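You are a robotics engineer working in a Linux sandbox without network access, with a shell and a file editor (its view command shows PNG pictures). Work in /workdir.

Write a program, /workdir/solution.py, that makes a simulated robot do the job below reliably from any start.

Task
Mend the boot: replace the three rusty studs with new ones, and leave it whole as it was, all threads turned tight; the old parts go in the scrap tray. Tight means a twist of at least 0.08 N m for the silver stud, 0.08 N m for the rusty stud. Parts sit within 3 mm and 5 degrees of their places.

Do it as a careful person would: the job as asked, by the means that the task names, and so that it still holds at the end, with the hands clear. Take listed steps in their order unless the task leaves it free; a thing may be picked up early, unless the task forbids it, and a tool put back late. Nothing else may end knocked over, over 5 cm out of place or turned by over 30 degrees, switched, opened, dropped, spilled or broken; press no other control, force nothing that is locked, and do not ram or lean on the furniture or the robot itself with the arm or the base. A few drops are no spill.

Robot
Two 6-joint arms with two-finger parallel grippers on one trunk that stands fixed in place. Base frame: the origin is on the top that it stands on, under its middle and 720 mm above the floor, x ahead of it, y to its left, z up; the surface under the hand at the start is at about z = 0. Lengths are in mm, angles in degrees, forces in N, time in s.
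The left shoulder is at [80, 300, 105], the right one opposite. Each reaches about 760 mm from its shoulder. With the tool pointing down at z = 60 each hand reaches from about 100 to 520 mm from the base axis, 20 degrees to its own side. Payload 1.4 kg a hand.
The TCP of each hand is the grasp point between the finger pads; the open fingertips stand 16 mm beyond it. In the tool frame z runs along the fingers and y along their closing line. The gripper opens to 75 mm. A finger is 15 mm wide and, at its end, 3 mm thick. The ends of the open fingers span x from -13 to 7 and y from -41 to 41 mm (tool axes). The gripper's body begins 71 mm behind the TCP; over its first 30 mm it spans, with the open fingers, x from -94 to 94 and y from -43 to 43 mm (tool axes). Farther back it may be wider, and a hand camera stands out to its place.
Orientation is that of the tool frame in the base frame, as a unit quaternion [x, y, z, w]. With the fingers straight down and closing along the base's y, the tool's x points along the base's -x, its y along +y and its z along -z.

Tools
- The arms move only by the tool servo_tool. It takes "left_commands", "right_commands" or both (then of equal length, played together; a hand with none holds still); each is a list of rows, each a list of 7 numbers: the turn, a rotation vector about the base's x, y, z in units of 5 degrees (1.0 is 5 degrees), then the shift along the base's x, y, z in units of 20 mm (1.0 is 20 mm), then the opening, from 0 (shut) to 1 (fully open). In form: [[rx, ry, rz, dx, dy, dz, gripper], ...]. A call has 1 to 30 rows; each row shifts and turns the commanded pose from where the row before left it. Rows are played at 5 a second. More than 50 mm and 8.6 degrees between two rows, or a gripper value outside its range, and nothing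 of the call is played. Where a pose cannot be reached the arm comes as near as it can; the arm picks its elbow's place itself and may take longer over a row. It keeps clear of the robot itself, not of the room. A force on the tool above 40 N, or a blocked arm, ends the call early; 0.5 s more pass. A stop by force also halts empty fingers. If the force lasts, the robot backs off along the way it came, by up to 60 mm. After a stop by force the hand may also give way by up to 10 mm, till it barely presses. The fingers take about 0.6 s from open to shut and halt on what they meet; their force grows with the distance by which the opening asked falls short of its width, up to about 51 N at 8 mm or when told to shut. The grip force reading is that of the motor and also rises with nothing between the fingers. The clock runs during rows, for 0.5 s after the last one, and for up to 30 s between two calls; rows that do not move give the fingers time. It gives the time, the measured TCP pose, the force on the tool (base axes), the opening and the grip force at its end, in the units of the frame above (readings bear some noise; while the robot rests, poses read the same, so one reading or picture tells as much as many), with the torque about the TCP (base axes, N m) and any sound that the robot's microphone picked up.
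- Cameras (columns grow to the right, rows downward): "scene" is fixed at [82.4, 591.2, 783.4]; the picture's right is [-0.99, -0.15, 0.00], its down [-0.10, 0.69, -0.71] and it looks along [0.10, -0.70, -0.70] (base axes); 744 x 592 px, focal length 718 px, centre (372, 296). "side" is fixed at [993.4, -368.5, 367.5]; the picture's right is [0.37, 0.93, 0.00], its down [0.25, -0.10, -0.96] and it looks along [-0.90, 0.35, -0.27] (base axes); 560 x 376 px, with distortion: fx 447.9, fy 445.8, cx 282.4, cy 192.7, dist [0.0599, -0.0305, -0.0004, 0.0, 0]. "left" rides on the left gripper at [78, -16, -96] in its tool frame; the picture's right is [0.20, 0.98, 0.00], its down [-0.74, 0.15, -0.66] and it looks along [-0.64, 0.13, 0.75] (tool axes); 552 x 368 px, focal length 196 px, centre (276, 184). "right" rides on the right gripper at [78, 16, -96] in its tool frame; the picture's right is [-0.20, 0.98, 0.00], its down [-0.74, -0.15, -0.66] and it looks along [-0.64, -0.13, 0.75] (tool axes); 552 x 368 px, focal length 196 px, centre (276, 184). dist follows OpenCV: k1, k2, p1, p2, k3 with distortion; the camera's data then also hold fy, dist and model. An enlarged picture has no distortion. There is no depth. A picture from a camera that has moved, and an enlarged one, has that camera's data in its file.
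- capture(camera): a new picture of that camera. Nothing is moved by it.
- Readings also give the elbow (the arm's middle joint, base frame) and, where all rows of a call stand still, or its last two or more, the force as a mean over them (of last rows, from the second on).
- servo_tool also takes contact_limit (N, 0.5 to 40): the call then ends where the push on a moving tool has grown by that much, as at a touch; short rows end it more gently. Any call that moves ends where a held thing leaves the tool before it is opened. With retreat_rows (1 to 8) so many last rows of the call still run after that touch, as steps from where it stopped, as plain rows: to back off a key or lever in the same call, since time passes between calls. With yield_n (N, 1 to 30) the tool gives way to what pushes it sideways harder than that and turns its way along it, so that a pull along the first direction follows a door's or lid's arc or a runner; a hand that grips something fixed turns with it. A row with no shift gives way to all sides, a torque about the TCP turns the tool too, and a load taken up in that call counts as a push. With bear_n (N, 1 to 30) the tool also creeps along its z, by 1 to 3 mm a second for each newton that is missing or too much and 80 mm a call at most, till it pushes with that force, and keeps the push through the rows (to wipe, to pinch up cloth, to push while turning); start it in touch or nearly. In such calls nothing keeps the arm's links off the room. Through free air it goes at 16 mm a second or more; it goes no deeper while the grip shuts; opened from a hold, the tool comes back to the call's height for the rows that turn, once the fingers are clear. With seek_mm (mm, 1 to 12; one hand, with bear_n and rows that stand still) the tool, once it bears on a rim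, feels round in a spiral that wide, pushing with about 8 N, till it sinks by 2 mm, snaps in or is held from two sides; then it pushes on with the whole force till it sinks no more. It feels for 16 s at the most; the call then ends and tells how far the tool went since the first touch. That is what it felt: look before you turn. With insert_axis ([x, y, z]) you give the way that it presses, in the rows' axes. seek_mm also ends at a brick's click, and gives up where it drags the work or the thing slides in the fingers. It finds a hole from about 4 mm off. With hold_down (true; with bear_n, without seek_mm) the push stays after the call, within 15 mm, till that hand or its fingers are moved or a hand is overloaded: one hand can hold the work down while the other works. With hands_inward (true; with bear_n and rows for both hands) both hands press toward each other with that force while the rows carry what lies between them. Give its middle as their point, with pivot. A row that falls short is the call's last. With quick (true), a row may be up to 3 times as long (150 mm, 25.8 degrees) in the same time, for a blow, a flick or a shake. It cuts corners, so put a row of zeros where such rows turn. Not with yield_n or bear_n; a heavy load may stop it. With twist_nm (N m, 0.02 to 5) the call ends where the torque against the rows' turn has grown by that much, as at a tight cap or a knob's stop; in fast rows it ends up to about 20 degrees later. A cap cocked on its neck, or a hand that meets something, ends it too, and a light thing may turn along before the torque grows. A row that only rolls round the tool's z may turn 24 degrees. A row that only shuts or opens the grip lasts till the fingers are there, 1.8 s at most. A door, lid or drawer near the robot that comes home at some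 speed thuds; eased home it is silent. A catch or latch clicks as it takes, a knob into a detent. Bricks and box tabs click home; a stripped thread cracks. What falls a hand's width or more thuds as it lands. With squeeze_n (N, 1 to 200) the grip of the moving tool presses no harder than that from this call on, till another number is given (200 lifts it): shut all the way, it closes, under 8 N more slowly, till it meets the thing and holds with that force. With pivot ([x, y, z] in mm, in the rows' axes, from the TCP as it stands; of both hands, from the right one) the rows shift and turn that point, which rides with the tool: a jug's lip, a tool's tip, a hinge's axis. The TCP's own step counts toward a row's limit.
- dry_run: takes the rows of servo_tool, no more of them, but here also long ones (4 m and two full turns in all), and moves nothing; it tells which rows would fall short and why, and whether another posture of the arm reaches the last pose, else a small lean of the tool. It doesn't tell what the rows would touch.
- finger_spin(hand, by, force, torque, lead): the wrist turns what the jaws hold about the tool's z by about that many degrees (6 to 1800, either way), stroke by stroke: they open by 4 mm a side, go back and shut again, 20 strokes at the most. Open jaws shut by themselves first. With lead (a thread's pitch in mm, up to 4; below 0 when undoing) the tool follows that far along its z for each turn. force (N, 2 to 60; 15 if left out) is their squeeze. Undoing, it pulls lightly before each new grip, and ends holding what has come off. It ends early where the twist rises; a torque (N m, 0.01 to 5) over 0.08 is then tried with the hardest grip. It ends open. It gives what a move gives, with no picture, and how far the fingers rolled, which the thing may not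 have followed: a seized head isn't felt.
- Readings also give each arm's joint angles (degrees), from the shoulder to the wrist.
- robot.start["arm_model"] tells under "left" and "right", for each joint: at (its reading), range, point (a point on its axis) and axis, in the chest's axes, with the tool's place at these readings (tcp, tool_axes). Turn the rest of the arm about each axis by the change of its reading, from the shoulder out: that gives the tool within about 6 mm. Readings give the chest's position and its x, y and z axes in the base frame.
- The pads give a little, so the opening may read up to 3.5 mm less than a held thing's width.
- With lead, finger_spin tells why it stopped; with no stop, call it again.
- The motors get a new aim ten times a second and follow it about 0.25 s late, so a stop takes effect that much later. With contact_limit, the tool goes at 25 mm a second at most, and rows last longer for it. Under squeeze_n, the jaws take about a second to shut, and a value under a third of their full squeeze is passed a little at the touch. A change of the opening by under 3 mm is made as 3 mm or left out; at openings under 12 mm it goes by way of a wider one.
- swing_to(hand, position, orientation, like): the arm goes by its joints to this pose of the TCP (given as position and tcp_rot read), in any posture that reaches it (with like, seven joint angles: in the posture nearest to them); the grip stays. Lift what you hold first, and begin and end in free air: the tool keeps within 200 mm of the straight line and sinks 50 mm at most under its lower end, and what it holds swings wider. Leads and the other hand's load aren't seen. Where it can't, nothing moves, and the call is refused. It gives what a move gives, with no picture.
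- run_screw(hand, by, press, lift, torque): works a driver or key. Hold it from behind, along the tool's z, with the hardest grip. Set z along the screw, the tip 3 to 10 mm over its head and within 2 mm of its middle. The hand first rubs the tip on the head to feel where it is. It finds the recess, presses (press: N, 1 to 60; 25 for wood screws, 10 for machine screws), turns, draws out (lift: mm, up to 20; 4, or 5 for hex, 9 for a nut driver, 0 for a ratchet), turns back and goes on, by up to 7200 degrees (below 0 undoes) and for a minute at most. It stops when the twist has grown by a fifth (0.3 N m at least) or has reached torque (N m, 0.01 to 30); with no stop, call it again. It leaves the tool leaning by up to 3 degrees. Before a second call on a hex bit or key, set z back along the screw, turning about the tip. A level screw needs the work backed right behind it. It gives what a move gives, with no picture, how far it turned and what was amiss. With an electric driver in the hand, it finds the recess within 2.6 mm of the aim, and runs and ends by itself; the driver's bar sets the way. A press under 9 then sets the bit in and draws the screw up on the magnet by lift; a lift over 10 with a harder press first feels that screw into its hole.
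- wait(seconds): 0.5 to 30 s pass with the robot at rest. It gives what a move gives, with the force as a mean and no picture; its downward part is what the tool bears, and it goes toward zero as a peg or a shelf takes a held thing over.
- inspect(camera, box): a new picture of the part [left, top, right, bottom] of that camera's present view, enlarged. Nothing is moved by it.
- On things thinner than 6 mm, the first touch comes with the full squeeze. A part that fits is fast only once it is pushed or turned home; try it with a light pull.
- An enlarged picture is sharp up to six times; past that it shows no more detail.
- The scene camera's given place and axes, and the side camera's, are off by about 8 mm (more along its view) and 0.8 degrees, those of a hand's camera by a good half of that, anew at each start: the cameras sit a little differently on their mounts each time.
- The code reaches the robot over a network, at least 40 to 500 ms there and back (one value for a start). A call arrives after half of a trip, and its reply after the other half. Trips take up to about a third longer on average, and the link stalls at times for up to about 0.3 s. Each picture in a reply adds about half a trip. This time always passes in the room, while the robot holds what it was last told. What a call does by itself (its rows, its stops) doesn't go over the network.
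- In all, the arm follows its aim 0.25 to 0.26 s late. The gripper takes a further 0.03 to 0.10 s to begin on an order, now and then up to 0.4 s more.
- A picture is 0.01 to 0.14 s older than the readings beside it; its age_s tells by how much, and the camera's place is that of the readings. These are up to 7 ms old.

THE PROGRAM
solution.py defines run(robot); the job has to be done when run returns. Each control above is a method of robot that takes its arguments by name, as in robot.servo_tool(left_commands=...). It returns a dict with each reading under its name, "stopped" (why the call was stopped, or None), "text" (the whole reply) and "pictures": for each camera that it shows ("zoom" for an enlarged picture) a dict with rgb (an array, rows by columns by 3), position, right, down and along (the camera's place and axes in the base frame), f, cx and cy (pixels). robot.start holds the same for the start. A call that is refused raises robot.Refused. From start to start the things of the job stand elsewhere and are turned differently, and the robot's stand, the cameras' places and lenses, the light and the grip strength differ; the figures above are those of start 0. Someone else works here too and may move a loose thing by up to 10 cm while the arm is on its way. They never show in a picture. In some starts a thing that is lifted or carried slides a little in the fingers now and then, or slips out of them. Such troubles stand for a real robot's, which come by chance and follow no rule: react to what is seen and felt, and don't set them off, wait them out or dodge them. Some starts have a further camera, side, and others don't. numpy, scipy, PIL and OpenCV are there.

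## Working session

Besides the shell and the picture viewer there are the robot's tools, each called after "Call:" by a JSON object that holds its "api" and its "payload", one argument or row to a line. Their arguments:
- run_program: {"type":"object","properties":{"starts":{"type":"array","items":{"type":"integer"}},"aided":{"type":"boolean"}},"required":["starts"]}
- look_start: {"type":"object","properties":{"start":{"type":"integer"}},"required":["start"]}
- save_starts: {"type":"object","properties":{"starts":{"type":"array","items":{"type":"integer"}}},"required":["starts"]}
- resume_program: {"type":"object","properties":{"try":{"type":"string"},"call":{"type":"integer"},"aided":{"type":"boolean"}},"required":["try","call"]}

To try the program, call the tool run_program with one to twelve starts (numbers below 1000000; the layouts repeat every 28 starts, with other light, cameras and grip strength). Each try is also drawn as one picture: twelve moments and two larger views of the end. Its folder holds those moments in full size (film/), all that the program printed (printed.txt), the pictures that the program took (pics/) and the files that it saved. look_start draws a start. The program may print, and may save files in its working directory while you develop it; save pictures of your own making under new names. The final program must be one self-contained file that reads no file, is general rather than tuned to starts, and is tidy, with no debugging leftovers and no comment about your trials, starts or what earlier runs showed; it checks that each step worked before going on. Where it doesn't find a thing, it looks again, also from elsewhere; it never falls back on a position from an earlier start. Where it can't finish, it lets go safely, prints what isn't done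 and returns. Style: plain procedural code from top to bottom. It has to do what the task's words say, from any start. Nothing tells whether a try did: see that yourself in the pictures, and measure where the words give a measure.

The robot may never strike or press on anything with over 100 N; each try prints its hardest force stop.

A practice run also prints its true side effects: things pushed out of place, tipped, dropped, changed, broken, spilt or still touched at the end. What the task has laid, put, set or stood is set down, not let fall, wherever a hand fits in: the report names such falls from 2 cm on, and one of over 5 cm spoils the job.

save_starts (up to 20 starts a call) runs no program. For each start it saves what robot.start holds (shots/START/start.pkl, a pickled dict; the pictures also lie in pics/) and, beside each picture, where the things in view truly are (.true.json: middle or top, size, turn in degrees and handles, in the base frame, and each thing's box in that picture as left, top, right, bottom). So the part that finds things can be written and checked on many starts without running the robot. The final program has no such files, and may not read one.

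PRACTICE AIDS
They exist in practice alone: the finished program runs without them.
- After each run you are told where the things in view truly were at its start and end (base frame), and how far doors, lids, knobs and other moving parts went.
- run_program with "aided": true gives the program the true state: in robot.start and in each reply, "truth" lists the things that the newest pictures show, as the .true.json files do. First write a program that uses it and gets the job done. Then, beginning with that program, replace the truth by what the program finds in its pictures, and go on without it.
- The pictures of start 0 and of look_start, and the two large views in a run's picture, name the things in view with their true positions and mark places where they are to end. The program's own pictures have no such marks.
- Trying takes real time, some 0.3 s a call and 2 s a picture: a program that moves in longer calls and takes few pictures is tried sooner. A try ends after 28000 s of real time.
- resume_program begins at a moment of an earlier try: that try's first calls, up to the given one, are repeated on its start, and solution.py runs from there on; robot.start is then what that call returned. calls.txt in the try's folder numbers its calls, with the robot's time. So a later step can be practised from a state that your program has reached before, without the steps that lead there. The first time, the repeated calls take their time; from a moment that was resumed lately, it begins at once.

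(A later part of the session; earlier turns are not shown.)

```bash
cd /workdir; cat src/f_finding.py src/g_turning.py
```

```text
# ---------------------------------------------------------------- finding things

VIEWS = [(0, 140), (-45, 170), (45, 170), (25, 290), (-20, 290), (-55, 290), (60, 290), (75, 220), (45, 380), (70, 400), (0, 390), (-90, 140)]
LYING = [spin(yaw) @ rot([0, tilt, 0]) @ spin(roll)
         for tilt, roll in ((90, 0), (90, 30), (110, 0), (70, 0), (70, 30), (42, 0)) for yaw in range(0, 360, 10)]
ON_END = [spin(yaw) @ rot([0, 152, 0]) @ spin(roll) for roll in (0, 30) for yaw in range(0, 360, 15)] + [spin(yaw) for yaw in range(0, 60, 10)]
LYING_HEIGHT = 9.0      # of a lying stud's middle


def find(thing):
    """Looks for the boot, board or tray from one place after another, and with the scene camera."""
    for view in [None] + VIEWS[::-1] if thing is BOOT else VIEWS[:3] + [None] + VIEWS[3:]:
        if view:
            travel('right', *aloft('right', *view))
        picture = only_near(look('right') if view else shoot('scene'), thing['colour'])
        p, R, quality = locate(picture, thing['model'], np.array([300, -100, thing['height']]), [spin(yaw) for yaw in range(0, 360, 4)],
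                               520, 2.5, (20, 20, 8, 2, 2, 10), (-14, 0, 14) if view else (0,), 6)
        if quality > 0.5:
            thing.update(p=np.r_[p[:2], thing['height']], R=spin(heading(R[:, 0])))
            for slot in thing.get('slots', []):
                STATE['spread'][slot] = STATE['spread'][:, slot] = FIRST_SPREAD[slot]
            return
    raise Trouble(f"the {thing['name']} is not to be seen")


def hover(hand, p, short=20):
    """Brings a hand high above a place."""
    yaw = bearing(hand, p)
    travel(hand, np.r_[p[:2], CLEAR_HEIGHT + 26] - spin(yaw) @ [short, 0, 0], facing(yaw))


def view_boot(hand, k):
    """Sights the boot from high above a seat. Returns the picture."""
    for _ in range(4):
        hover(hand, seat(k))
        picture = look(hand)
        if not sight(hand, picture):
            park(hand)
            find(BOOT)
        elif np.linalg.norm((seat(k) - tool(hand)[0])[:2]) < 60:
            return picture
    raise Trouble('the boot is not where it was seen')


def sight_boot(hand, close_up=None):
    """Sights the boot from close by, where it has to be about as believed."""
    before = tool(hand)[0] - BOOT['p']
    if not sight(hand, look(hand), close_up) or np.linalg.norm(tool(hand)[0] - BOOT['p'] - before) > 20:
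        raise Trouble('the boot is not where it was seen')


def survey():
    """A picture from the right hand, high up, by which the boot, the board, the tray and any cup are kept track of."""
    picture = look('right')
    picture['has boot'] = in_view(picture, BOOT['p'] + SEATS @ BOOT['R'].T).sum() > 3 and sight('right', picture)
    spot(BOARD, picture)
    spot(TRAY, picture)
    spot_cups(picture)
    return picture


def disc(radius, inner=0.0):
    distance = np.hypot(*np.mgrid[-int(radius):int(radius) + 1, -int(radius):int(radius) + 1])
    kernel = ((distance <= radius) & (distance >= inner)).astype(np.float32)
    return kernel / kernel.sum()


def stud_spots(picture, height, rusty):
    """Places at this height that may hold a stud: small patches with edges all ways and of its colour. The likeliest come first."""
    places, colours, seen = top_view(picture, np.r_[picture['eye'][:2], height], 420, 1.5)
    light = np.log(colours.astype(np.float32) + 8)
    odd = ((light - np.log(cv2.medianBlur(colours, 31).astype(np.float32) + 8)) ** 2).sum(axis=2)
    odd /= odd + 0.04
    gx, gy = (cv2.Sobel(light.mean(axis=2), cv2.CV_32F, dx, 1 - dx, scale=0.125) for dx in (1, 0))
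    gx, gy = np.array([gx, gy]) / np.sqrt(gx * gx + gy * gy + 0.001)

    def mean(values, *radii):
        return cv2.filter2D((values * seen).astype(np.float32), -1, disc(*radii))

    xx, xy, yy = mean(gx * gx, 8), mean(gx * gy, 8), mean(gy * gy, 8)
    score = xx + yy - np.hypot(xx - yy, 2 * xy) - 0.7 * mean(gx * gx + gy * gy, 19, 11) + 0.3 * (mean(odd, 8) - mean(odd, 19, 11))
    score = (score + 0.3) * mean(is_rust(colours), 4) if rusty else score * mean(np.exp(-light.var(axis=2) / 0.0075), 4.5)
    on_sole = outside_sole(picture['eye'] + (places - picture['eye']) * (picture['eye'][2] - SOLE_HEIGHT - 9) / (picture['eye'][2] - height))
    score *= (np.linalg.norm(places - picture['eye'], axis=2) < 460) & (on_sole < 0 if height > SOLE_HEIGHT else on_sole > 8)
    for k, state in enumerate(STATE['seats']):
        score *= (state == 'empty') | (np.linalg.norm(places - seat(k, 5), axis=2) > 19)
    if rusty:
        score *= outside_box(places, TRAY, 0, TRAY_HALF) > 0
    peaks = (score == cv2.dilate(score, np.ones((13, 13)))) & (score > 0.2)
    return list(places[peaks][np.argsort(-score[peaks])])


def floor_spots(picture):
    return stud_spots(picture, 13, False)[:8] + stud_spots(picture, 13, True)[:3]


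def judge_stud(picture, p, R):
    """Two shares of a stud's edges that are found: of those on its dome and shank, which tell its ends apart, and of
    those in the direction with fewest, which tell it from things of parallel lines."""
    edges = visible(picture, stud_model, p, R)
    if len(edges) < 8:
        return 0.0, 0.0
    _, normals, distance, weight = match_edges(picture, edges, 3)
    found = weight * np.exp(-0.5 * (distance / 0.8) ** 2)
    ends = np.abs((edges[:, :3] - p) @ R[:, 2]) > HEX_HALF + 0.6
    return found[ends].sum() / max(1, ends.sum()), 2 * np.linalg.eigvalsh((normals.T * found) @ normals / len(edges))[0]


def lying_stud(p, R=None, span=14, drift=np.zeros(3)):
    """What an enlarged picture shows near p, where things seem shifted by drift: a stud's pose, the fit's quality,
    its seeming height over its ground and its kind."""
    picture = look('right', p, np.clip(np.linalg.norm(p - tool('right')[0]) / 40 + 2.5, 3, 6))
    picture = hiding(picture, [seat(k, 8) + 13 * BALL for k, state in enumerate(STATE['seats']) if state != 'empty'])
    middle, best = np.r_[p[:2], ground(p - drift) + LYING_HEIGHT + drift[2]], dict(p=p, quality=0.0, rusty=None)
    doubt = (10, 10, 5, 15, 15, 15)
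    for turns, height in ([] if R is None else [([R], 0)]) + [(LYING, 0), (ON_END, 3), (LYING, -8), (LYING, 8)]:
        if best['quality'] < 0.48 and (height == 0 or best['quality'] > 0.15):
            p, R, quality = locate(picture, stud_model, middle, turns, span, 0.5, doubt, (height,), 8)
            flipped = fit([picture], stud_model, p, R @ rot([180, 0, 0]), [4, 3, 2, 2], doubt)
            if flipped[2] > quality - 0.05:
                p, R = max((p, R), flipped[:2], key=lambda pose: judge_stud(picture, *pose))
            high = p[2] - extent(R[:, 2], -UP) - ground(p - drift)
            quality = min(quality, 1.3 * judge_stud(picture, p, R)[1]) - 0.01 * max(0.0, abs(high - drift[2]) - 7)
            if quality > best['quality']:
                best = dict(p=p, R=R, quality=quality, high=high, rusty=share_of(picture, is_rust, p, 5) > 0.3)
    return best


def is_kind(stud, rusty, quality=0.35):
    return stud['rusty'] == rusty and stud['quality'] > quality


def find_loose(rusty):
    """A loose stud of a kind, looked for from place to place and then seen from straight above, with what lies round it."""
    mistaken = []
    for place in VIEWS:
        while True:
            travel('right', *aloft('right', *place))
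            picture = survey()
            spots = stud_spots(picture, 13, rusty)[:8] + stud_spots(picture, SOLE_HEIGHT + LYING_HEIGHT, rusty)[:2 * picture['has boot']]
            studs = (lying_stud(p) for p in spots if all(np.linalg.norm(p - other) > 25 for other in mistaken))
            stud = next((stud for stud in studs if is_kind(stud, rusty)), None)
            if not stud or len(mistaken) > 10:
                break
            mistaken.append(stud['p'])
            hover('right', stud['p'])
            picture = survey()
            stud = lying_stud(stud['p'], stud['R'], 25)
            if is_kind(stud, rusty):
                neighbours = [p for p in floor_spots(picture) if np.linalg.norm(p - stud['p']) > 20]
                return dict(stud, drift=np.clip(stud['high'], -12, 12) * UP, neighbours=neighbours)
    raise Trouble(f"no loose {'rusty' if rusty else 'new'} stud is to be seen")


def seated_stud(hand, k, out):
    """The stud on a seat, from an enlarged picture: how far it stands out (as given, unless it shows clearly) and the yaw
    at which jaws meet its flats. None if the seat's brass lies bare."""
    picture = look(hand, seat(k, 8), 4)
    fits = [fit([picture], stud_model, seat(k, HEX_HALF + height), spin(yaw), [8, 5, 3, 2, 2], (0.4, 0.4, 4, 0.5, 0.5, 15))
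            for height in (0, 2.6, 5.2) for yaw in range(0, 60, 15)]
    p, R, quality, _ = max(fits, key=lambda result: result[2])
    if quality > 0.33 or share_of(picture, is_tan, seat(k), 4) < 0.15:
        return dict(out=p[2] - seat(k, HEX_HALF)[2] if quality > 0.33 else out, flats=heading(R[:, 0]) + 30)


def holding():
    """Tells whether the right hand, which does all the carrying, has a stud."""
    if reading('right', 'grip_width') < 10:
        STATE['held'] = None
    return STATE['held'] is not None


def held_pose():
    """Where the stud in the right hand is believed to be."""
    if not holding():
        raise Trouble('the stud slipped out of the fingers')
    p, R = tool('right')
    return p + R @ STATE['held'][0], R @ STATE['held'][1]


def centred(middle, axes):
    """A stud's middle (tool axes), moved to where the jaws put it."""
    across = np.array([0.0, 1.0, 0.0])
    return np.array([middle[0], (extent(axes[:, 2], -across) - extent(axes[:, 2], across)) / 2, middle[2]])


def note_held(p, R, rusty):
    p_tool, R_tool = tool('right')
    STATE['held'], STATE['held rusty'] = (centred((p - p_tool) @ R_tool, R_tool.T @ R), R_tool.T @ R), rusty


def measure_held():
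    """Finds how the stud sits in the fingers. If it showed clearly, returns the picture with the stud masked."""
    picture = look('right', held_pose()[0], 4)
    (p_tool, axes), (middle, turn) = tool('right'), STATE['held']
    shifts, best = grid(axes.T[::2], [6, 6], [0.75, 0.75]), (0.0, None)
    for tilt, swing in [(0, 0), (15, 0), (-15, 0), (0, 20), (0, -20), (30, 0), (-30, 0), (0, 45), (0, -45), (50, 0), (-50, 0)]:
        for roll in (0, 20, 40) if best[0] < 0.52 else ():
            R = axes @ rot([0, tilt, swing]) @ turn @ spin(roll)
            p = p_tool + axes @ centred(middle, axes.T @ R)
            for shift in (0, best_shift(picture, visible(picture, stud_model, p, R)[::2], shifts, 2.0)[0]):
                p_fit, R_fit, quality, _ = fit([picture], stud_model, p + shift, R, [8, 5, 3, 2, 2], (4, 0.3, 4, 10, 10, 10), axes=axes)
                quality -= 0.006 * np.linalg.norm(p_fit - p)
                best = max(best, (quality, ((p_fit - p_tool) @ axes, axes.T @ R_fit)), key=lambda result: result[0])
    if best[0] > 0.36:
        STATE['held'] = best[1]
        p, R = held_pose()
        rings = np.array([ring(UP * z, radius + 0.8, 12)[:, :3] for radius, z in np.r_[PROFILE[:1], [[2.5, 0]], PROFILE[1:] + [1.3, 0]]])
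        return hiding(picture, [p + part.reshape(-1, 3) @ R.T for part in (rings[:2], rings[2:])])


# ---------------------------------------------------------------- turning a stud on its seat

OPEN = 31.0                         # the opening that clears a stud
ON_HEX = np.array([0, 0, 13.0])     # where the hexagon's middle is between the fingers
THREAD = 5.5                        # turns, and mm, from tight to free


def on_stud(k, yaw, lean, height):
    """The tool pose that has a seat's stud between the fingers, so much higher than with their tips just over the boss."""
    R = facing(yaw, lean)
    return seat(k, HEX_HALF + lean / 12 + height) - R @ ON_HEX, R


def on_flats(plan, yaw, bias=0.0):
    """The tool pose for a stroke: high enough that the thread can't draw the fingertips down on the boss."""
    return on_stud(plan['k'], yaw, plan['lean'], 1.6 + 0.25 * np.clip(plan['out'], 0, THREAD) + bias)


def plan_strokes(hand, k):
    """The lean and the least and greatest yaw of the best stroke that a hand can make at a seat, with its merit."""
    yaws = bearing(hand, seat(k)) + np.arange(-120, 121, 10)
    best = dict(merit=-np.inf)
    for lean in (0, 6, 12, 20, 28):
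        first = None
        for yaw in yaws:
            p, R = on_stud(k, yaw, lean, 0)
            fine = room(p, R, OPEN, SOLE_HEIGHT, k) > 2 and all(leeway(hand, solve(hand, p + UP * z, R)) > 2.4 for z in (0, 10))
            first = None if not fine else yaw if first is None else first
            merit = -np.inf if first is None else min(180, (yaw - first + 1) // 60 * 60) + 0.01 * (yaw - first) - 3 * lean
            if merit > best['merit'] and yaw - first > 65:
                best = dict(hand=hand, k=k, lean=lean, least=first, greatest=yaw, merit=merit)
    return best


def begin_strokes(k):
    """Brings the better hand down round a seat's stud. Returns the plan of its strokes, or None if no stud is there."""
    hand = max(ARM, key=lambda hand: plan_strokes(hand, k)['merit'] + (40 if hand == 'right' else 0))
    view_boot(hand, k)
    plan = plan_strokes(hand, k)
    if 'lean' not in plan:
        raise Trouble('a seat is out of reach')
    open_to(hand, OPEN)
    plan['yaw'] = (plan['least'] + plan['greatest']) / 2
    move(hand, *on_stud(k, plan['yaw'], plan['lean'], 29), rate=12)
    sight_boot(hand)
    stud = seated_stud(hand, k, THREAD / 2 if STATE['seats'][k] == 'loose' else 0.0)
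    STATE['seats'][k] = 'loose' if stud else 'empty'
    if stud:
        plan.update(stud)
        move(hand, *on_flats(plan, plan['yaw']), speed=12)
        return plan


def roll(plan, yaw, rate, bias=0.0, **options):
    """Turns the hand about the stud to this yaw. Tells whether a twist stopped it."""
    hand, path = plan['hand'], [joints(plan['hand'])]
    for between_yaw in np.linspace(plan['yaw'], yaw, int(abs(yaw - plan['yaw']) / rate) + 2)[1:]:
        path.append(reaching(hand, *on_flats(plan, between_yaw, bias), path[-1]))
    stopped = follow(hand, path[1:], rate=rate, free=ARM[hand]['opening'] > 0, **options)
    plan['yaw'] += wrap(heading(tool(hand)[1][:, 1]) - 90 - (middle := (plan['yaw'] + yaw) / 2)) + middle - plan['yaw']
    return stopped


def take_hold(plan, way, squeeze):
    """Lets go, goes back as far as it can for a stroke this way round (1 undoes) and grips the flats. Returns the width."""
    hand = plan['hand']
    end = plan['least'] if way > 0 else plan['greatest']
    yaw = end + way * ((way * (plan['flats'] - end) + 3) % 60 - 3)
    open_to(hand, OPEN)
    roll(plan, yaw, 20)
    sight_boot(hand)
    for lift in (0, 0.8, 1.6):
        p, R = on_flats(plan, yaw, lift)
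        settle(hand, p + R @ ON_HEX, R, ON_HEX, 1.3, 2)
        width = shut(hand, squeeze)
        if 14 < width < 19 and (plan['out'] > 1.5 or tool(hand)[0][2] > p[2] - lift - 1.5):
            return width
        open_to(hand, OPEN)
    raise Trouble('the fingers missed the flats of the stud')


def stroke(plan, way, squeeze, rate, bias, **options):
    """Grips the stud and turns it as far as the hand goes. Tells whether a twist stopped it."""
    width = take_hold(plan, way, squeeze)
    start = plan['yaw']
    stopped = roll(plan, plan['greatest'] if way > 0 else plan['least'], rate, bias, **options)
    plan['out'] += (plan['yaw'] - start) / 360
    plan['flats'] = plan['yaw'] + (30 if min(width, reading(plan['hand'], 'grip_width')) > 17.6 else 0)
    p, R = tool(plan['hand'])
    if np.linalg.norm((p + R @ ON_HEX - seat(plan['k']))[:2]) > 6:
        raise Trouble('the boot has shifted')
    return stopped


def step_back(plan):
    """Lets go of a seat's stud and lifts the fingers clear of it."""
    open_to(plan['hand'], OPEN)
    move(plan['hand'], *on_stud(plan['k'], plan['yaw'], plan['lean'], 25), speed=12)


def comes_out(k):
    """Pulls lightly on the stud that the right hand grips, and lifts it off its seat if it is free."""
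    p, R = tool('right')
    for pull, least in ((6, 1.6), (12, 5.5)):
        move('right', p + pull * UP, R, free=False)
        if tool('right')[0][2] - p[2] < least or reading('right', 'grip_width') < 15:
            move('right', p, R, free=False)
            return False
    note_held(seat(k, HEX_HALF + THREAD) + tool('right')[0] - p, spin(heading(R[:, 1])), True)
    STATE['seats'][k] = 'empty'
    return True


def unscrew(k):
    """Undoes a seat's stud. The right hand ends holding it; the left one leaves it standing in its hole."""
    plan = begin_strokes(k)
    if plan and plan['hand'] == 'right' and plan['out'] > THREAD - 1:
        take_hold(plan, 1, 35)
    while plan:
        if plan['hand'] == 'left' and plan['out'] > THREAD + 1.3:
            return step_back(plan)
        if plan['hand'] == 'right' and plan['out'] > THREAD - 1 and comes_out(k):
            return
        if plan['out'] > THREAD + 2.5:
            raise Trouble('a stud did not come off')
        stroke(plan, 1, 35, 12 if plan['out'] > 0.4 else 7, 0.5)


def holds_twist(plan):
    """Turns the stud on in small steps until it forces the jaws apart, which takes about 0.25 N m. Tells whether it did."""
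    hand = plan['hand']
    narrowest = take_hold(plan, -1, 19)
    start = plan['yaw']
    for turn in range(3, 31, 3):
        roll(plan, start - turn, 3, -0.5)
        narrowest = min(narrowest, reading(hand, 'grip_width'))
        if narrowest < 16.9 and reading(hand, 'grip_width') > narrowest + 0.35:
            return True
    plan['flats'] = plan['yaw']
    return False


def screw_in(k):
    """Turns the stud that stands on a seat home and tight."""
    plan = begin_strokes(k)
    if not plan:
        raise Trouble('the new stud is not on its seat')
    while True:
        if plan['out'] > 1.5:
            stroke(plan, -1, 20, 12, -1.5)
        elif (stroke(plan, -1, 20, 7, -0.5, twist_nm=0.12) or plan['out'] < -1) and holds_twist(plan):
            break
        plan['strokes'] = plan.get('strokes', 0) + 1
        if plan['out'] < -3 or plan['strokes'] > 70:
            raise Trouble('a stud turns without getting tight')
    step_back(plan)
    sight_boot(plan['hand'])
    stud = seated_stud(plan['hand'], k, 0.0)
    if not stud or stud['out'] > 1.2:
        raise Trouble('a stud is not home')
    STATE['seats'][k] = 'silver'
```

```bash
cd /workdir; cat src/h_carrying.py src/i_job.py
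```

```text
# ---------------------------------------------------------------- carrying studs
# Only a grip aslant from the dome's side lets the hand, leaning the other way, hold a stud upright. Where there is no
# room for that grip, the stud is first taken from above and laid down where there is.

ASLANT = np.array([1.0, 0, 12.5])   # where the hexagon's middle is in a slanting grip


def finger_tips(R, width):
    """Height of the lowest fingertip over the TCP."""
    return (np.array([[x, side * (width / 2 + 3), 16] for x in (-6, 6) for side in (-1, 1)]) @ R[2]).min()


def slanting_grips(p, axis):
    rise = np.degrees(np.arcsin(np.clip(axis[2], -1, 1))) if abs(axis[2]) > 0.15 else 0.0
    turns = [((46 - slant) / 3, facing(heading(axis), rise - slant)) for slant in (46, 44, 42, 40, 38, 36.5)]
    return [(cost, p - R @ ASLANT, R, OPEN) for cost, R in turns]


def upright_grips(p, axis, floor):
    """Grips from above at every yaw; those with the dome toward the camera, upright and well open cost least."""
    options = []
    for turn in range(0, 360, 15):
        for lean, sideways in ((0, 0), (12, 0), (-12, 0), (25, 0), (-25, 0), (0, 12), (0, -12)):
            R = spin(heading(axis) + turn) @ rot([sideways, -lean, 0]) @ DOWN
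            ahead, behind = extent(axis, R[:, 1]), extent(axis, -R[:, 1])
            middle = p + axis * [1, 1, 0] + R[:, 1] * ((ahead - behind) / 2 - axis * [1, 1, 0] @ R[:, 1])
            for play in (7, 4):
                width = round(ahead + behind + 2 * play)
                depth = min(12.5, (floor + 3.5 - middle[2] - finger_tips(R, width)) / -R[2, 2])
                cost = min(3.0, abs(turn - 180) / 10, 1.5 + abs(wrap(turn)) / 10) + abs(lean) / 12 + abs(sideways) / 6 + (7 - play) * 0.7
                options.append((cost, middle - depth * R[:, 2], R, width))
    return options


def plan_grip(stud, near=None):
    """The best grip on a lying stud, if possible with the tool's axes near these; for a new stud, a slanting one where there is room."""
    p, axis = stud['p'] - stud['drift'], stud['R'][:, 2]
    floor = ground(p)
    options = upright_grips(p, axis, floor)
    if not stud['rusty']:
        options += [(cost - (11 if 'laid' in stud else 7), *rest) for cost, *rest in slanting_grips(p, axis)]
    for place, failed in STATE['failed grips']:
        if np.linalg.norm(place - stud['p']) < 15:
            options = [(cost + max(0.0, 20 - np.linalg.norm(rotvec(R @ failed.T)) / 2), p, R, width) for cost, p, R, width in options]
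    if near is not None:
        options = [(cost + min(3.0, np.linalg.norm(rotvec(R @ near.T)) / 10), p, R, width) for cost, p, R, width in options]
    grip = choose('right', options, floor, studs=stud['neighbours'], rise=20) or choose('right', options, floor, rise=10)
    if not grip:
        raise Trouble('there is no room to grip a stud')
    return grip[0] + stud['drift'], grip[1], grip[2]


def look_again(stud, span):
    """The stud as seen from where the hand is now. A slight change of its place is put down to the arm's errors, as drift."""
    drift = stud.get('drift', np.zeros(3))
    seen = lying_stud(stud['p'], stud['R'], span, drift)
    change = seen['p'] - stud['p']
    if not is_kind(seen, stud['rusty'], 0.26 if np.linalg.norm(change) < 6 else 0.35):
        raise Trouble('a stud is not where it was seen')
    if 'drift' in stud and np.linalg.norm(change[:2]) < 10:
        drift = drift + change
    return dict(stud, **seen, drift=np.r_[drift[:2], np.clip(seen['high'], -12, 12)])


def pick_up(stud):
    """Takes a lying stud with the right hand, looking at it anew from lower and lower down."""
    p, R, width = plan_grip(stud)
    open_to('right', width)
    height = None
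    for _ in range(5):
        if height is None:
            height = 40
            travel('right', p + UP * height, R)
        stud = look_again(stud, 14 if height < 40 else 20)
        p, R, width = plan_grip(stud, R)
        p_now, R_now = tool('right')
        if np.linalg.norm((p - p_now)[:2]) > 18 or np.linalg.norm(rotvec(R @ R_now.T)) > 20:
            height = None
        elif height > 20:
            height = 20
            move('right', p + UP * height, R, speed=12)
        else:
            break
    else:
        raise Trouble('no grip on a stud could be settled on')
    open_to('right', width)
    move('right', p + 14 * UP, R, speed=10)
    settle('right', p + 14 * UP + R @ ON_HEX, R, ON_HEX, 1.3, 3)
    move('right', p, R, speed=4, free=False)
    if tool('right')[0][2] > p[2] + 2:
        move('right', p - 2 * UP, R, speed=4, free=False)
    if tool('right')[0][2] > p[2] + 3.5 or shut('right', 25) < 12:
        STATE['failed grips'].append((stud['p'], R))
        raise Trouble('the fingers did not get round a stud')
    note_held(stud['p'], stud['R'], stud['rusty'])
    move('right', tool('right')[0] + 24 * UP, R, speed=8)
    measure_held()


def lowered(place, R):
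    """The tool position that has the held stud over a place, with it or the fingers on the floor there, and the stud's fall from it."""
    middle, axes = STATE['held']
    bottom = R[2] @ middle - extent(R @ axes[:, 2], -UP)
    fall = max(0.0, bottom - finger_tips(R, 24))
    return place - R @ middle * [1, 1, 0] + UP * (fall - bottom), fall


def let_go():
    """Opens the fingers round a stud that has been set down and lifts them clear. Returns the stud's pose."""
    pose = held_pose()
    open_to('right', reading('right', 'grip_width') + 11)
    STATE['held'] = None
    p, R = tool('right')
    move('right', p + 26 * UP, R, speed=8)
    return pose


def set_down(p, R):
    """Lowers the held stud toward a tool pose until the floor stops it, and lets go. Returns the stud's pose."""
    held_pose()
    move('right', p + 8 * UP, R, speed=12)
    for height in np.arange(3, -22, -3.5):
        before = tool('right')[0][2]
        move('right', p + UP * height, R, speed=4, free=False)
        if tool('right')[0][2] > max(before - 1.2, p[2] + height + 3):
            move('right', tool('right')[0] - UP, R, free=False)
            return let_go()
    raise Trouble('the floor was not felt under a stud')


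def stations(picture, spots):
    """Free places near the right arm's foot and on the rack."""
    places = [np.r_[POSTS[-1][:2], 0] + spin(yaw) @ [distance, 0, 0] for distance in (135, 165, 195, 225) for yaw in range(-60, 41, 20)]
    places = [p for p in places if outside_box(p, BOARD, 0, BOARD_HALF) > 25 and outside_box(p, BOOT, 0, LAST_HALF) > 60]
    places += [BOARD['p'] + BOARD['R'] @ np.r_[RACK_MIDDLE + [x, 0], RACK_HEIGHT] for x in (-62, -25, 25, 62)]
    return [p for p in places if in_view(picture, p) and outside_box(p, TRAY, 0, TRAY_HALF) > 25
            and all(np.linalg.norm((p - other)[:2]) > 40 for other in spots)]


def plan_laying(places, spots):
    """The tool pose that lays the held stud level on one of the places, if possible so that it can be taken aslant."""
    axis = DOWN @ STATE['held'][1][:, 2]
    level = spin(-heading(axis)) @ turn_onto(axis, axis * [1, 1, 0] + [1e-3, 0, 0]) @ DOWN
    turns = [(cost + abs(sideways) / 10, rot([sideways, -rise, 0]) @ level)
             for cost, rise in ((0, 3), (3, 20), (9, -20), (11, -38)) for sideways in (0, 15, -15)] + [(16, spin(-heading(axis)) @ DOWN)]
    options, away = [], np.arange(84, 277, 12)
    for place in places:
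        yaws = bearing('right', place) + away
        grips = [choose('right', slanting_grips(place + 8.5 * UP, spin(yaw)[:, 0]), place[2], studs=spots, rise=20) for yaw in yaws]
        merits = np.array([grip[3] if grip else -6 for grip in grips])
        merits = np.minimum(merits, np.convolve(np.pad(merits, 1, constant_values=-6), [0.35, 0.3, 0.35], 'valid')) - abs(away - 180) / 60
        for yaw, merit in zip(yaws, merits):
            for cost, R in turns:
                p, fall = lowered(place, spin(yaw) @ R)
                options.append((cost + fall - merit, p, spin(yaw) @ R, OPEN))
    pose = choose('right', options, BOARD_HEIGHT + RACK_HEIGHT, studs=spots, rise=15)
    if not pose:
        raise Trouble('there is no room to lay a stud down')
    return pose[:2]


def lay_down():
    """Lays the held stud down near the right arm's foot, and returns it as it is seen to lie."""
    travel('right', *aloft('right', -10, 140))
    picture = survey()
    spots = floor_spots(picture)
    measure_held()
    p, R = plan_laying(stations(picture, spots), spots)
    travel('right', p + 35 * UP, R)
    p, R = set_down(p, R)
    return look_again(dict(p=p, R=R, rusty=STATE['held rusty'], laid=True, neighbours=spots), 22)


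def plan_standing(k):
    """The tool's axes with which the right hand can stand its stud in a seat's hole, or None."""
    middle, axes = STATE['held']
    upright = turn_onto(DOWN @ axes[:, 2], UP) @ DOWN
    if upright[2, 2] > -0.55 or upright[2] @ middle - TIP > finger_tips(upright, 17) - 1.5:
        return None
    turns = [spin(yaw + 90 - heading(upright[:, 1])) @ upright for yaw in range(0, 360, 8)]
    options = [(abs(wrap(heading(R[:, 1]) - 90 - bearing('right', seat(k)))) / 45, seat(k, TIP) - R @ middle, R, OPEN) for R in turns]
    pose = choose('right', options, SOLE_HEIGHT, k, rise=8)
    return pose and pose[1]


def sight_tip(clearly=True):
    """Sights the held stud and the boot under it. Returns the place of the stud's tip in tool axes."""
    close_up = measure_held()
    if clearly and not close_up:
        raise Trouble('the stud in the fingers is not seen clearly')
    sight_boot('right', close_up)
    middle, axes = STATE['held']
    return middle - TIP * axes[:, 2]


def stand_in_hole(k):
    """Sets the held stud upright in a seat's hole, and lets go once the hole is felt and seen to hold it."""
    view_boot('right', k)
    measure_held()
    R = plan_standing(k)
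    if R is None:
        raise Trouble('the stud sits badly in the fingers')
    travel('right', seat(k, TIP + 28) - R @ STATE['held'][0], R)
    for height in (12, 5, 5, 5, 5):
        tip = sight_tip()
        R = turn_onto(held_pose()[1][:, 2], UP) @ tool('right')[1]
        if R[2, 2] > -0.52:
            raise Trouble('the stud has turned in the fingers')
        move('right', seat(k, height) - R @ tip, R, speed=8)
        if height > 5:
            continue
        tip, along, ends = sight_tip(), np.cross(R[:, 1], UP), []
        settle('right', seat(k, 2.5), R, tip, 1.0, 3)
        for shift in (0, 4, -5, 5):
            move('right', seat(k, -2.5) + shift * along - R @ tip, R, speed=2.5, free=False)
            ends.append(tool('right')[0])
        move('right', (ends[-1] + ends[-2]) / 2 - 1.5 * UP, R, free=False)
        tip = sight_tip(clearly=False)
        error = tool('right')[0] + tool('right')[1] @ tip - seat(k)
        if np.linalg.norm(ends[-1] - ends[-2]) < 4 and abs(error @ R[:, 1]) < 1.2 and abs(error @ along) < 3 and error[2] < 1.5:
            STATE['seats'][k] = 'loose'
            let_go()
            return
        move('right', seat(k, 6) - R @ tip, R, speed=8)
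    raise Trouble('the stud did not find its hole')


def draw_out(k):
    """Takes the stud that stands loose in a seat's hole with the right hand."""
    view_boot('right', k)
    stud = seated_stud('right', k, THREAD) or dict(flats=0.0)
    options = [(abs(wrap(yaw - stud['flats'], 60)) / 10 + lean / 20, *on_stud(k, yaw, lean, THREAD - lean / 24), OPEN)
               for yaw in bearing('right', seat(k)) + np.arange(-40, 41, 5) for lean in range(0, 46, 5)]
    grip = choose('right', options, SOLE_HEIGHT, k, rise=10)
    if not grip:
        raise Trouble('the old stud is out of reach')
    p, R = (grip[0] - BOOT['p']) @ BOOT['R'], BOOT['R'].T @ grip[1]
    open_to('right', OPEN)
    travel('right', grip[0] + 26 * UP, grip[1])
    for height in (12, 0):
        sight_boot('right')
        move('right', BOOT['p'] + BOOT['R'] @ p + UP * height, BOOT['R'] @ R, speed=8)
    settle('right', BOOT['p'] + BOOT['R'] @ (p + R @ ON_HEX), BOOT['R'] @ R, ON_HEX, 1.3, 2)
    if shut('right', 30) < 14 or not comes_out(k):
        raise Trouble('the old stud did not come out')


def view_tray():
    """Brings the right hand high above the tray. Returns the places of the rusty studs in it."""
    for _ in range(4):
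        hover('right', TRAY['p'], 15)
        picture = look('right')
        if not spot(TRAY, picture):
            find(TRAY)
        elif np.linalg.norm((TRAY['p'] - tool('right')[0])[:2]) < 50:
            places, colours, seen = top_view(picture, TRAY['p'] - UP * (TRAY_DEPTH - LYING_HEIGHT), 100, 1.0)
            rust = (is_rust(colours) & seen & (outside_box(places, TRAY, 0, TRAY_HALF) < 0)).astype(np.uint8)
            _, _, sizes, middles = cv2.connectedComponentsWithStats(cv2.morphologyEx(rust, cv2.MORPH_OPEN, np.ones((3, 3))))
            return [places[int(y), int(x)] for (x, y), area in zip(middles[1:], sizes[1:, 4]) for _ in range(int(area / 330 + 0.7))]
    raise Trouble('the scrap tray is not where it was seen')


def put_in_tray():
    """Sets the held stud down on a free part of the tray's floor."""
    others = view_tray()
    measure_held()
    floor, yaw, options = TRAY['p'] - UP * TRAY_DEPTH, bearing('right', TRAY['p']), []
    for place in floor + grid(TRAY['R'].T[:2], [40, 20], [20, 20]):
        cost = sum(max(0.0, 45 - np.linalg.norm((place - other)[:2])) / 3 for other in others) + np.linalg.norm(place - floor) / 50
        for turn in (0, 40, -40):
            for lean in (0, 12, 25):
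                p, fall = lowered(place, facing(yaw + turn, lean))
                options.append((cost + fall / 2 + (abs(turn) + 2 * lean) / 40, p, facing(yaw + turn, lean), OPEN))
    pose = choose('right', options, floor[2], studs=others)
    if not pose:
        raise Trouble('the scrap tray is out of reach')
    p, R = pose[:2]
    travel('right', p + 60 * UP, R)
    if share_of(look('right'), is_green, np.r_[(p + R @ STATE['held'][0])[:2], floor[2]], 18) < 0.7:
        raise Trouble('the scrap tray has been moved')
    set_down(p, R)


# ---------------------------------------------------------------- the job


def get_bearings():
    """Finds the hand cameras' places, the boot, its rusty studs, the board and the tray."""
    for hand in ARM:
        if not calibrate_camera(hand):
            park(hand)
            calibrate_camera(hand)
    find(BOOT)
    shares = np.full(len(SEATS), np.nan)
    for k in (4, 3, 5, 2, 1, 0):
        if np.isnan(shares[k]):
            picture = view_boot('right', k)
            for j in range(len(SEATS)):
                if in_view(picture, seat(j, 10) + 8 * BALL).all():
                    shares[j] = share_of(picture, is_rust, seat(j, 10), 5)
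    if np.isnan(shares).any() or (shares > 0.3).sum() != WORN:
        raise Trouble('the rusty studs are not seen clearly')
    STATE['seats'] = ['rusty' if share > 0.3 else 'silver' for share in shares]
    find(BOARD)
    find(TRAY)
    survey()


def take_out(k):
    """Brings the stud of a seat into the tray."""
    if STATE['seats'][k] != 'empty':
        unscrew(k)
    if STATE['seats'][k] != 'empty':
        draw_out(k)
    if holding():
        put_in_tray()


def gather_scrap(count):
    """Sees that so many rusty studs are in the tray, and fetches any that fell on the way."""
    for _ in range(count + 1):
        if not holding():
            if len(view_tray()) >= count:
                return
            pick_up(find_loose(rusty=True))
        put_in_tray()
    raise Trouble('a rusty stud is missing from the tray')


def put_in(k):
    """Fetches a new stud and screws it tight into a seat."""
    if STATE['seats'][k] == 'empty':
        if not holding():
            pick_up(find_loose(rusty=False))
        for _ in range(4):
            held_pose()
            if plan_standing(k) is not None:
                break
            pick_up(lay_down())
        stand_in_hole(k)
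    screw_in(k)


def attempt(step, *arguments, tries=5):
    """Runs a step until it works, with the hands made free in between. Tells whether it worked."""
    for _ in range(tries):
        try:
            for hand in ARM:
                if ARM[hand]['opening'] == 0 and not (hand == 'right' and holding()):
                    open_to(hand, OPEN)
            step(*arguments)
            return True
        except Trouble as trouble:
            print(f'{step.__name__}: {trouble}')
    return False


def free_hand():
    if holding():
        lay_down()


def clear_hands():
    for hand in ARM:
        if not ARM[hand]['parked']:
            park(hand)


def mend():
    """Does as much of the job as can be done. Returns what is left undone."""
    if not attempt(get_bearings):
        return ['the boot, the board or the tray was not found']
    worn, emptied = [k for k, state in enumerate(STATE['seats']) if state == 'rusty'], []
    for k in worn:
        if attempt(free_hand):
            attempt(take_out, k)
        if STATE['seats'][k] == 'empty':
            emptied.append(k)
            attempt(gather_scrap, len(emptied), tries=3)
    for k in emptied:
        if attempt(free_hand):
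            attempt(put_in, k, tries=8)
    undone = [f'seat {k + 1} has no tight new stud' for k in worn if STATE['seats'][k] != 'silver']
    if not (attempt(free_hand) and attempt(gather_scrap, len(emptied), tries=2)):
        undone.append('a rusty stud is not in the tray')
    return undone


def run(robot):
    STATE.update({'robot': robot, 'reading': robot.start, 'seats': ['unknown'] * len(SEATS), 'spread': FIRST_SPREAD.copy(),
                  'held': None, 'cups': [], 'failed grips': []})
    for hand in ARM:
        set_up_arm(hand)
    undone = mend()
    attempt(free_hand)
    attempt(clear_hands)
    print('Not done: ' + '; '.join(undone) if undone else 'The boot is mended.')
```

```bash
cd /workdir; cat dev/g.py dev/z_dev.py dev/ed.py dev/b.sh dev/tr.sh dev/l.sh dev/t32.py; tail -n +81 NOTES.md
```

```text
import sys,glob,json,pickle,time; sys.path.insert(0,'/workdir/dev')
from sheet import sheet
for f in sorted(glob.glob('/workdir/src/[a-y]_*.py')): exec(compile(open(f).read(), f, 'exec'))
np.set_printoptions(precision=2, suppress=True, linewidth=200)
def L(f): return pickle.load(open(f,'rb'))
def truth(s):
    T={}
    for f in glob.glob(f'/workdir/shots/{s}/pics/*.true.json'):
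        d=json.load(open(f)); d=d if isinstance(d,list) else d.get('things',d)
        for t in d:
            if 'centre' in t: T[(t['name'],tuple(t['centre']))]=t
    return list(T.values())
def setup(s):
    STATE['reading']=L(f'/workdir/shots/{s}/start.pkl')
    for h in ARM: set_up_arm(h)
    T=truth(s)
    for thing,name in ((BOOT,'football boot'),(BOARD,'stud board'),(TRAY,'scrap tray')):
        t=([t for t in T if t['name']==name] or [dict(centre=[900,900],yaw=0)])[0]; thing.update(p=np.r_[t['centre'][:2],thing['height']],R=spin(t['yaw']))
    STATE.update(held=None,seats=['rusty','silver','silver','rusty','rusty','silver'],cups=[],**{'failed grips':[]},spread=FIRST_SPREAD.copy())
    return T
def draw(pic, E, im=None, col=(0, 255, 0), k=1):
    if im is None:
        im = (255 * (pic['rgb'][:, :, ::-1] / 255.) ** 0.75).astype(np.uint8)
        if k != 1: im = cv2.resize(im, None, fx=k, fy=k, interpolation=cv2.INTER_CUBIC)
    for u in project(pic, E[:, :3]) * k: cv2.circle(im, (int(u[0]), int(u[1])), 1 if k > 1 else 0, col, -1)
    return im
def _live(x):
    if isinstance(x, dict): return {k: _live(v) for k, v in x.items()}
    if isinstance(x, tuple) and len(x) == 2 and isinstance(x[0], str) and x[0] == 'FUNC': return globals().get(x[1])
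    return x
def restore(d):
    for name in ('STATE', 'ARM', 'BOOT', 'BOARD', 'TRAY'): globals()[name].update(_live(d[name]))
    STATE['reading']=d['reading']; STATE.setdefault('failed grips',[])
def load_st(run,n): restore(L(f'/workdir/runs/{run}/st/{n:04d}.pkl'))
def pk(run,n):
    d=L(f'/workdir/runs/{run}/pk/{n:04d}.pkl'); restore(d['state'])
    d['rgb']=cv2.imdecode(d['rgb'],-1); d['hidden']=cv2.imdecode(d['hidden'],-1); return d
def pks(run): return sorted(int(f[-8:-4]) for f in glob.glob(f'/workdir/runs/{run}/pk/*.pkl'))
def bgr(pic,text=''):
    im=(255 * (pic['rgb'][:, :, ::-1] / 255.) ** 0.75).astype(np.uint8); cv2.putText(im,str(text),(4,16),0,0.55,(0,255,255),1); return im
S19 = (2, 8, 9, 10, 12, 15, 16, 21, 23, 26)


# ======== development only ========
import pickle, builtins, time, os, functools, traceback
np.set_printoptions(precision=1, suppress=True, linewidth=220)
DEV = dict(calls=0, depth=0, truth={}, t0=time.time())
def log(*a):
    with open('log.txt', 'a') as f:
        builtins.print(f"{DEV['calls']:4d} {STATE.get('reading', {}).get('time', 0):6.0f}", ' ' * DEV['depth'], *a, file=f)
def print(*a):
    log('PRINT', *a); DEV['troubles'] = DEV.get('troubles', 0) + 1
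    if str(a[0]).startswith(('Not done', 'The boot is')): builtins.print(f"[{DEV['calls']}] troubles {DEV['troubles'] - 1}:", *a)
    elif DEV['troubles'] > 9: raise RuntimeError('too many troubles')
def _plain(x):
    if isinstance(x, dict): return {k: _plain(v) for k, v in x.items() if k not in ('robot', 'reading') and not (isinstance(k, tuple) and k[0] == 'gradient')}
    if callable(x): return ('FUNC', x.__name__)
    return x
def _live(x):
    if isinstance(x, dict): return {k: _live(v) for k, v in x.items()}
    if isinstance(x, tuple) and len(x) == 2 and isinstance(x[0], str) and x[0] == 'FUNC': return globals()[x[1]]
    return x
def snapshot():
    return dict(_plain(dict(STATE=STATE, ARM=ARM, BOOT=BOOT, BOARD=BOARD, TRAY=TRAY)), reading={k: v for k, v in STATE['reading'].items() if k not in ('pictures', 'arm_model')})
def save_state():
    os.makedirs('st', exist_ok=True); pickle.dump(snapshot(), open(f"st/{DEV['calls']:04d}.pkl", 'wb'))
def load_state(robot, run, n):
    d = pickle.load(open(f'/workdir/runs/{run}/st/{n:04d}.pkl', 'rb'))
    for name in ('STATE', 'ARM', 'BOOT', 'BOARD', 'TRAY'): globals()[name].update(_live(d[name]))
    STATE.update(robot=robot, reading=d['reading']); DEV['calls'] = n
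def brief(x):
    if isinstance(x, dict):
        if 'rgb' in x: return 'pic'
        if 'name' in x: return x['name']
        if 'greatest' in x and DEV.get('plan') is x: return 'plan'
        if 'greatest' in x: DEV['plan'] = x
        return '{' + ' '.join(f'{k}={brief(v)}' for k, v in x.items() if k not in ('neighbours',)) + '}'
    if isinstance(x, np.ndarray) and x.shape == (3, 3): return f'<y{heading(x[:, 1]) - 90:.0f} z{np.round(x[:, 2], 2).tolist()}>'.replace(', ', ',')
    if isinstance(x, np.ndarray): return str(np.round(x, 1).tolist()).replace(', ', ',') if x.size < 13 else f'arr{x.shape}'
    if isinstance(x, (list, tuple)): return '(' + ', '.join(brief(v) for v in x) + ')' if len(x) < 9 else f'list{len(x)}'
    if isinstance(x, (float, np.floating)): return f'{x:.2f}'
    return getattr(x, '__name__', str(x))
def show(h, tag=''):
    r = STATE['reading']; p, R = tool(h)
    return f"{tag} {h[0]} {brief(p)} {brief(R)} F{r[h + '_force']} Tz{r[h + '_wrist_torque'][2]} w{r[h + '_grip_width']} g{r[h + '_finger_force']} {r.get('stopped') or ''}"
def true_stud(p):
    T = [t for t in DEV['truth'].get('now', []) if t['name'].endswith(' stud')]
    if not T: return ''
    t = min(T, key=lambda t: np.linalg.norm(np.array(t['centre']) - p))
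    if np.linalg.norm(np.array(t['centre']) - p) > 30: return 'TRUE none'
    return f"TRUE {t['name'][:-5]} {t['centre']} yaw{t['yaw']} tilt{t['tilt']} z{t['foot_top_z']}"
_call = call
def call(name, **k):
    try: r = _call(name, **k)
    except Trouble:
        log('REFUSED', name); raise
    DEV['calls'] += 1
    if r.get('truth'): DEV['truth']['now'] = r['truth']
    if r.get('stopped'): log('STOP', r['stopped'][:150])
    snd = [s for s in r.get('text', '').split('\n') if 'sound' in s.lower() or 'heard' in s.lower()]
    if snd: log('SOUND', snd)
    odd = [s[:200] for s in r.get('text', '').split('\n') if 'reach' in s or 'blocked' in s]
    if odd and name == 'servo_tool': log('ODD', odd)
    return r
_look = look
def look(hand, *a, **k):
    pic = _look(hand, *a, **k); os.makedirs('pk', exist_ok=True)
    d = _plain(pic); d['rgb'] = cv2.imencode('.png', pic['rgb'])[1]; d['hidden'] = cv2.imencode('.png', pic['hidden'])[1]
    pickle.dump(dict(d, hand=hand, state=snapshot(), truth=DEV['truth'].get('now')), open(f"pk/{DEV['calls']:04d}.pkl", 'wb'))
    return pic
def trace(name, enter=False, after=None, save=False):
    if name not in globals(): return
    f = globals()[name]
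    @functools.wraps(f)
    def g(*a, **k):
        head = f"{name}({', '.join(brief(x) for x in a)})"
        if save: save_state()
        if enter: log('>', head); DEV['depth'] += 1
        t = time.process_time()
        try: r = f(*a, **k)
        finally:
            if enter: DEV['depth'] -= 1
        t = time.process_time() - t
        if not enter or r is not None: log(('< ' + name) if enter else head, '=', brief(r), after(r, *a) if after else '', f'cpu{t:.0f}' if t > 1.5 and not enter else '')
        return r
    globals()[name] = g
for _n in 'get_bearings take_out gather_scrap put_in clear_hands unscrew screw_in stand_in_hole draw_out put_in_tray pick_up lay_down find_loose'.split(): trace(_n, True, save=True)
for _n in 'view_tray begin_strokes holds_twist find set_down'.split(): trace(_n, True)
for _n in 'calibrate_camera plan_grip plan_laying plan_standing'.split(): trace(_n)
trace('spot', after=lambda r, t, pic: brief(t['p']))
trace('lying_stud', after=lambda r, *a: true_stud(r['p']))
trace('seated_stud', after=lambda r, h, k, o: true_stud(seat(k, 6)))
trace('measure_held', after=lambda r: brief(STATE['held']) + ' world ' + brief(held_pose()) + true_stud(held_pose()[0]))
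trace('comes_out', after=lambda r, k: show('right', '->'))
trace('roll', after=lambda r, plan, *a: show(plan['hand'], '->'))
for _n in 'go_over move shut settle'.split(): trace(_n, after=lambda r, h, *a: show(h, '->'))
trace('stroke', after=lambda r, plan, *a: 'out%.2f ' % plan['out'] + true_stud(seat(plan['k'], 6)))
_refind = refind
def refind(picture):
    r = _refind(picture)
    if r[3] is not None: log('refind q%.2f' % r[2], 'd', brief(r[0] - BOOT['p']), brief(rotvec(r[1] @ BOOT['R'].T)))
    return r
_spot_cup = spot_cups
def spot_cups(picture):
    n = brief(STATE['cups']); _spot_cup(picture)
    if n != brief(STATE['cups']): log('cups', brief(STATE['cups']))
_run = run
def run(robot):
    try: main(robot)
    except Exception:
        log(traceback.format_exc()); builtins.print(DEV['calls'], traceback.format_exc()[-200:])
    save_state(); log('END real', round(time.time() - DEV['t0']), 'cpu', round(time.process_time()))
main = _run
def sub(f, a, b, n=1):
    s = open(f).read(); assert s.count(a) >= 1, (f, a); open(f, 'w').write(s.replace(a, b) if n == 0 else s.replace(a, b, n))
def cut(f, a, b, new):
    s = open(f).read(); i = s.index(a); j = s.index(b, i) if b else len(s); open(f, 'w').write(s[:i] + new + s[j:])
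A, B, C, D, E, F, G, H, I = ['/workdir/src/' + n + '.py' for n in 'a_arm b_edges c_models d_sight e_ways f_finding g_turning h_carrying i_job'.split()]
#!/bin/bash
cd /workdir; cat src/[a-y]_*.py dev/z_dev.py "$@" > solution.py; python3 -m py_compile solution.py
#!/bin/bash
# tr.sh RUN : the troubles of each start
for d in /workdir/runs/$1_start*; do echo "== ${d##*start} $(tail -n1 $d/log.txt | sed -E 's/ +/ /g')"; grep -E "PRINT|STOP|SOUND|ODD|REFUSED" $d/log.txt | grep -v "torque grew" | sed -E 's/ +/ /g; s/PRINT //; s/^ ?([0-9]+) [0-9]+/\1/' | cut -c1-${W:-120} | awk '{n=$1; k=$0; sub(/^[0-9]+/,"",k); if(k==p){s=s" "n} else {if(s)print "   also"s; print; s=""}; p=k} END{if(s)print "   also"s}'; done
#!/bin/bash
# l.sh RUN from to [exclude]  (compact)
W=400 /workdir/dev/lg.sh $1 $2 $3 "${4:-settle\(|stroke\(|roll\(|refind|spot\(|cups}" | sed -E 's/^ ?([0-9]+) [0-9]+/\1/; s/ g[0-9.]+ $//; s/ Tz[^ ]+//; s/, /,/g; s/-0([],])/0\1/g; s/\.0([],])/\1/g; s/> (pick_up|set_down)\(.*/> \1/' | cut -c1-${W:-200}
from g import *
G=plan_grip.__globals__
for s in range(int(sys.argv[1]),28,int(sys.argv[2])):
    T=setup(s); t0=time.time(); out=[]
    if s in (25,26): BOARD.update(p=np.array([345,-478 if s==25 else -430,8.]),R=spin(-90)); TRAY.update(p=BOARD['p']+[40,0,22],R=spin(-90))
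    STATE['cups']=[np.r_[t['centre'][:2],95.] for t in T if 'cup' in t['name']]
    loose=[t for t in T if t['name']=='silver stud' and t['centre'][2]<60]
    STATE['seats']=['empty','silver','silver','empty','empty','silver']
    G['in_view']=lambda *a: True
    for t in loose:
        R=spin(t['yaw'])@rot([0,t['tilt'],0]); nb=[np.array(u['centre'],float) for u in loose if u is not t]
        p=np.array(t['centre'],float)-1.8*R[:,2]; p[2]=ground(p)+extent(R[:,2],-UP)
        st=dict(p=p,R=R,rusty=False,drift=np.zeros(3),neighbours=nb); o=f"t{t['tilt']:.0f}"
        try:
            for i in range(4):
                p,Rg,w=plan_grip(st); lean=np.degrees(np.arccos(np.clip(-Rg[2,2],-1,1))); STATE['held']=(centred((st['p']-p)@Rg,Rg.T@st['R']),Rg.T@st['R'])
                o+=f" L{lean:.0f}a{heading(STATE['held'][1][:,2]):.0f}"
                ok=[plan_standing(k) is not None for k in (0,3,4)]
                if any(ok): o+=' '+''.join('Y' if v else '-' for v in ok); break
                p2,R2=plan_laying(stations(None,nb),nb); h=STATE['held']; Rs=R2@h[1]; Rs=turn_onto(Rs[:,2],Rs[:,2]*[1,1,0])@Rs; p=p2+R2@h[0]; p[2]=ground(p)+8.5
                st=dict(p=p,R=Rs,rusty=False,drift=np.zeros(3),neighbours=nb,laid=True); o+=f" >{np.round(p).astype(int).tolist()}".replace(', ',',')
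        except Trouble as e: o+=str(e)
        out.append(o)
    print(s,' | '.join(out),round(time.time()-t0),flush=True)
```

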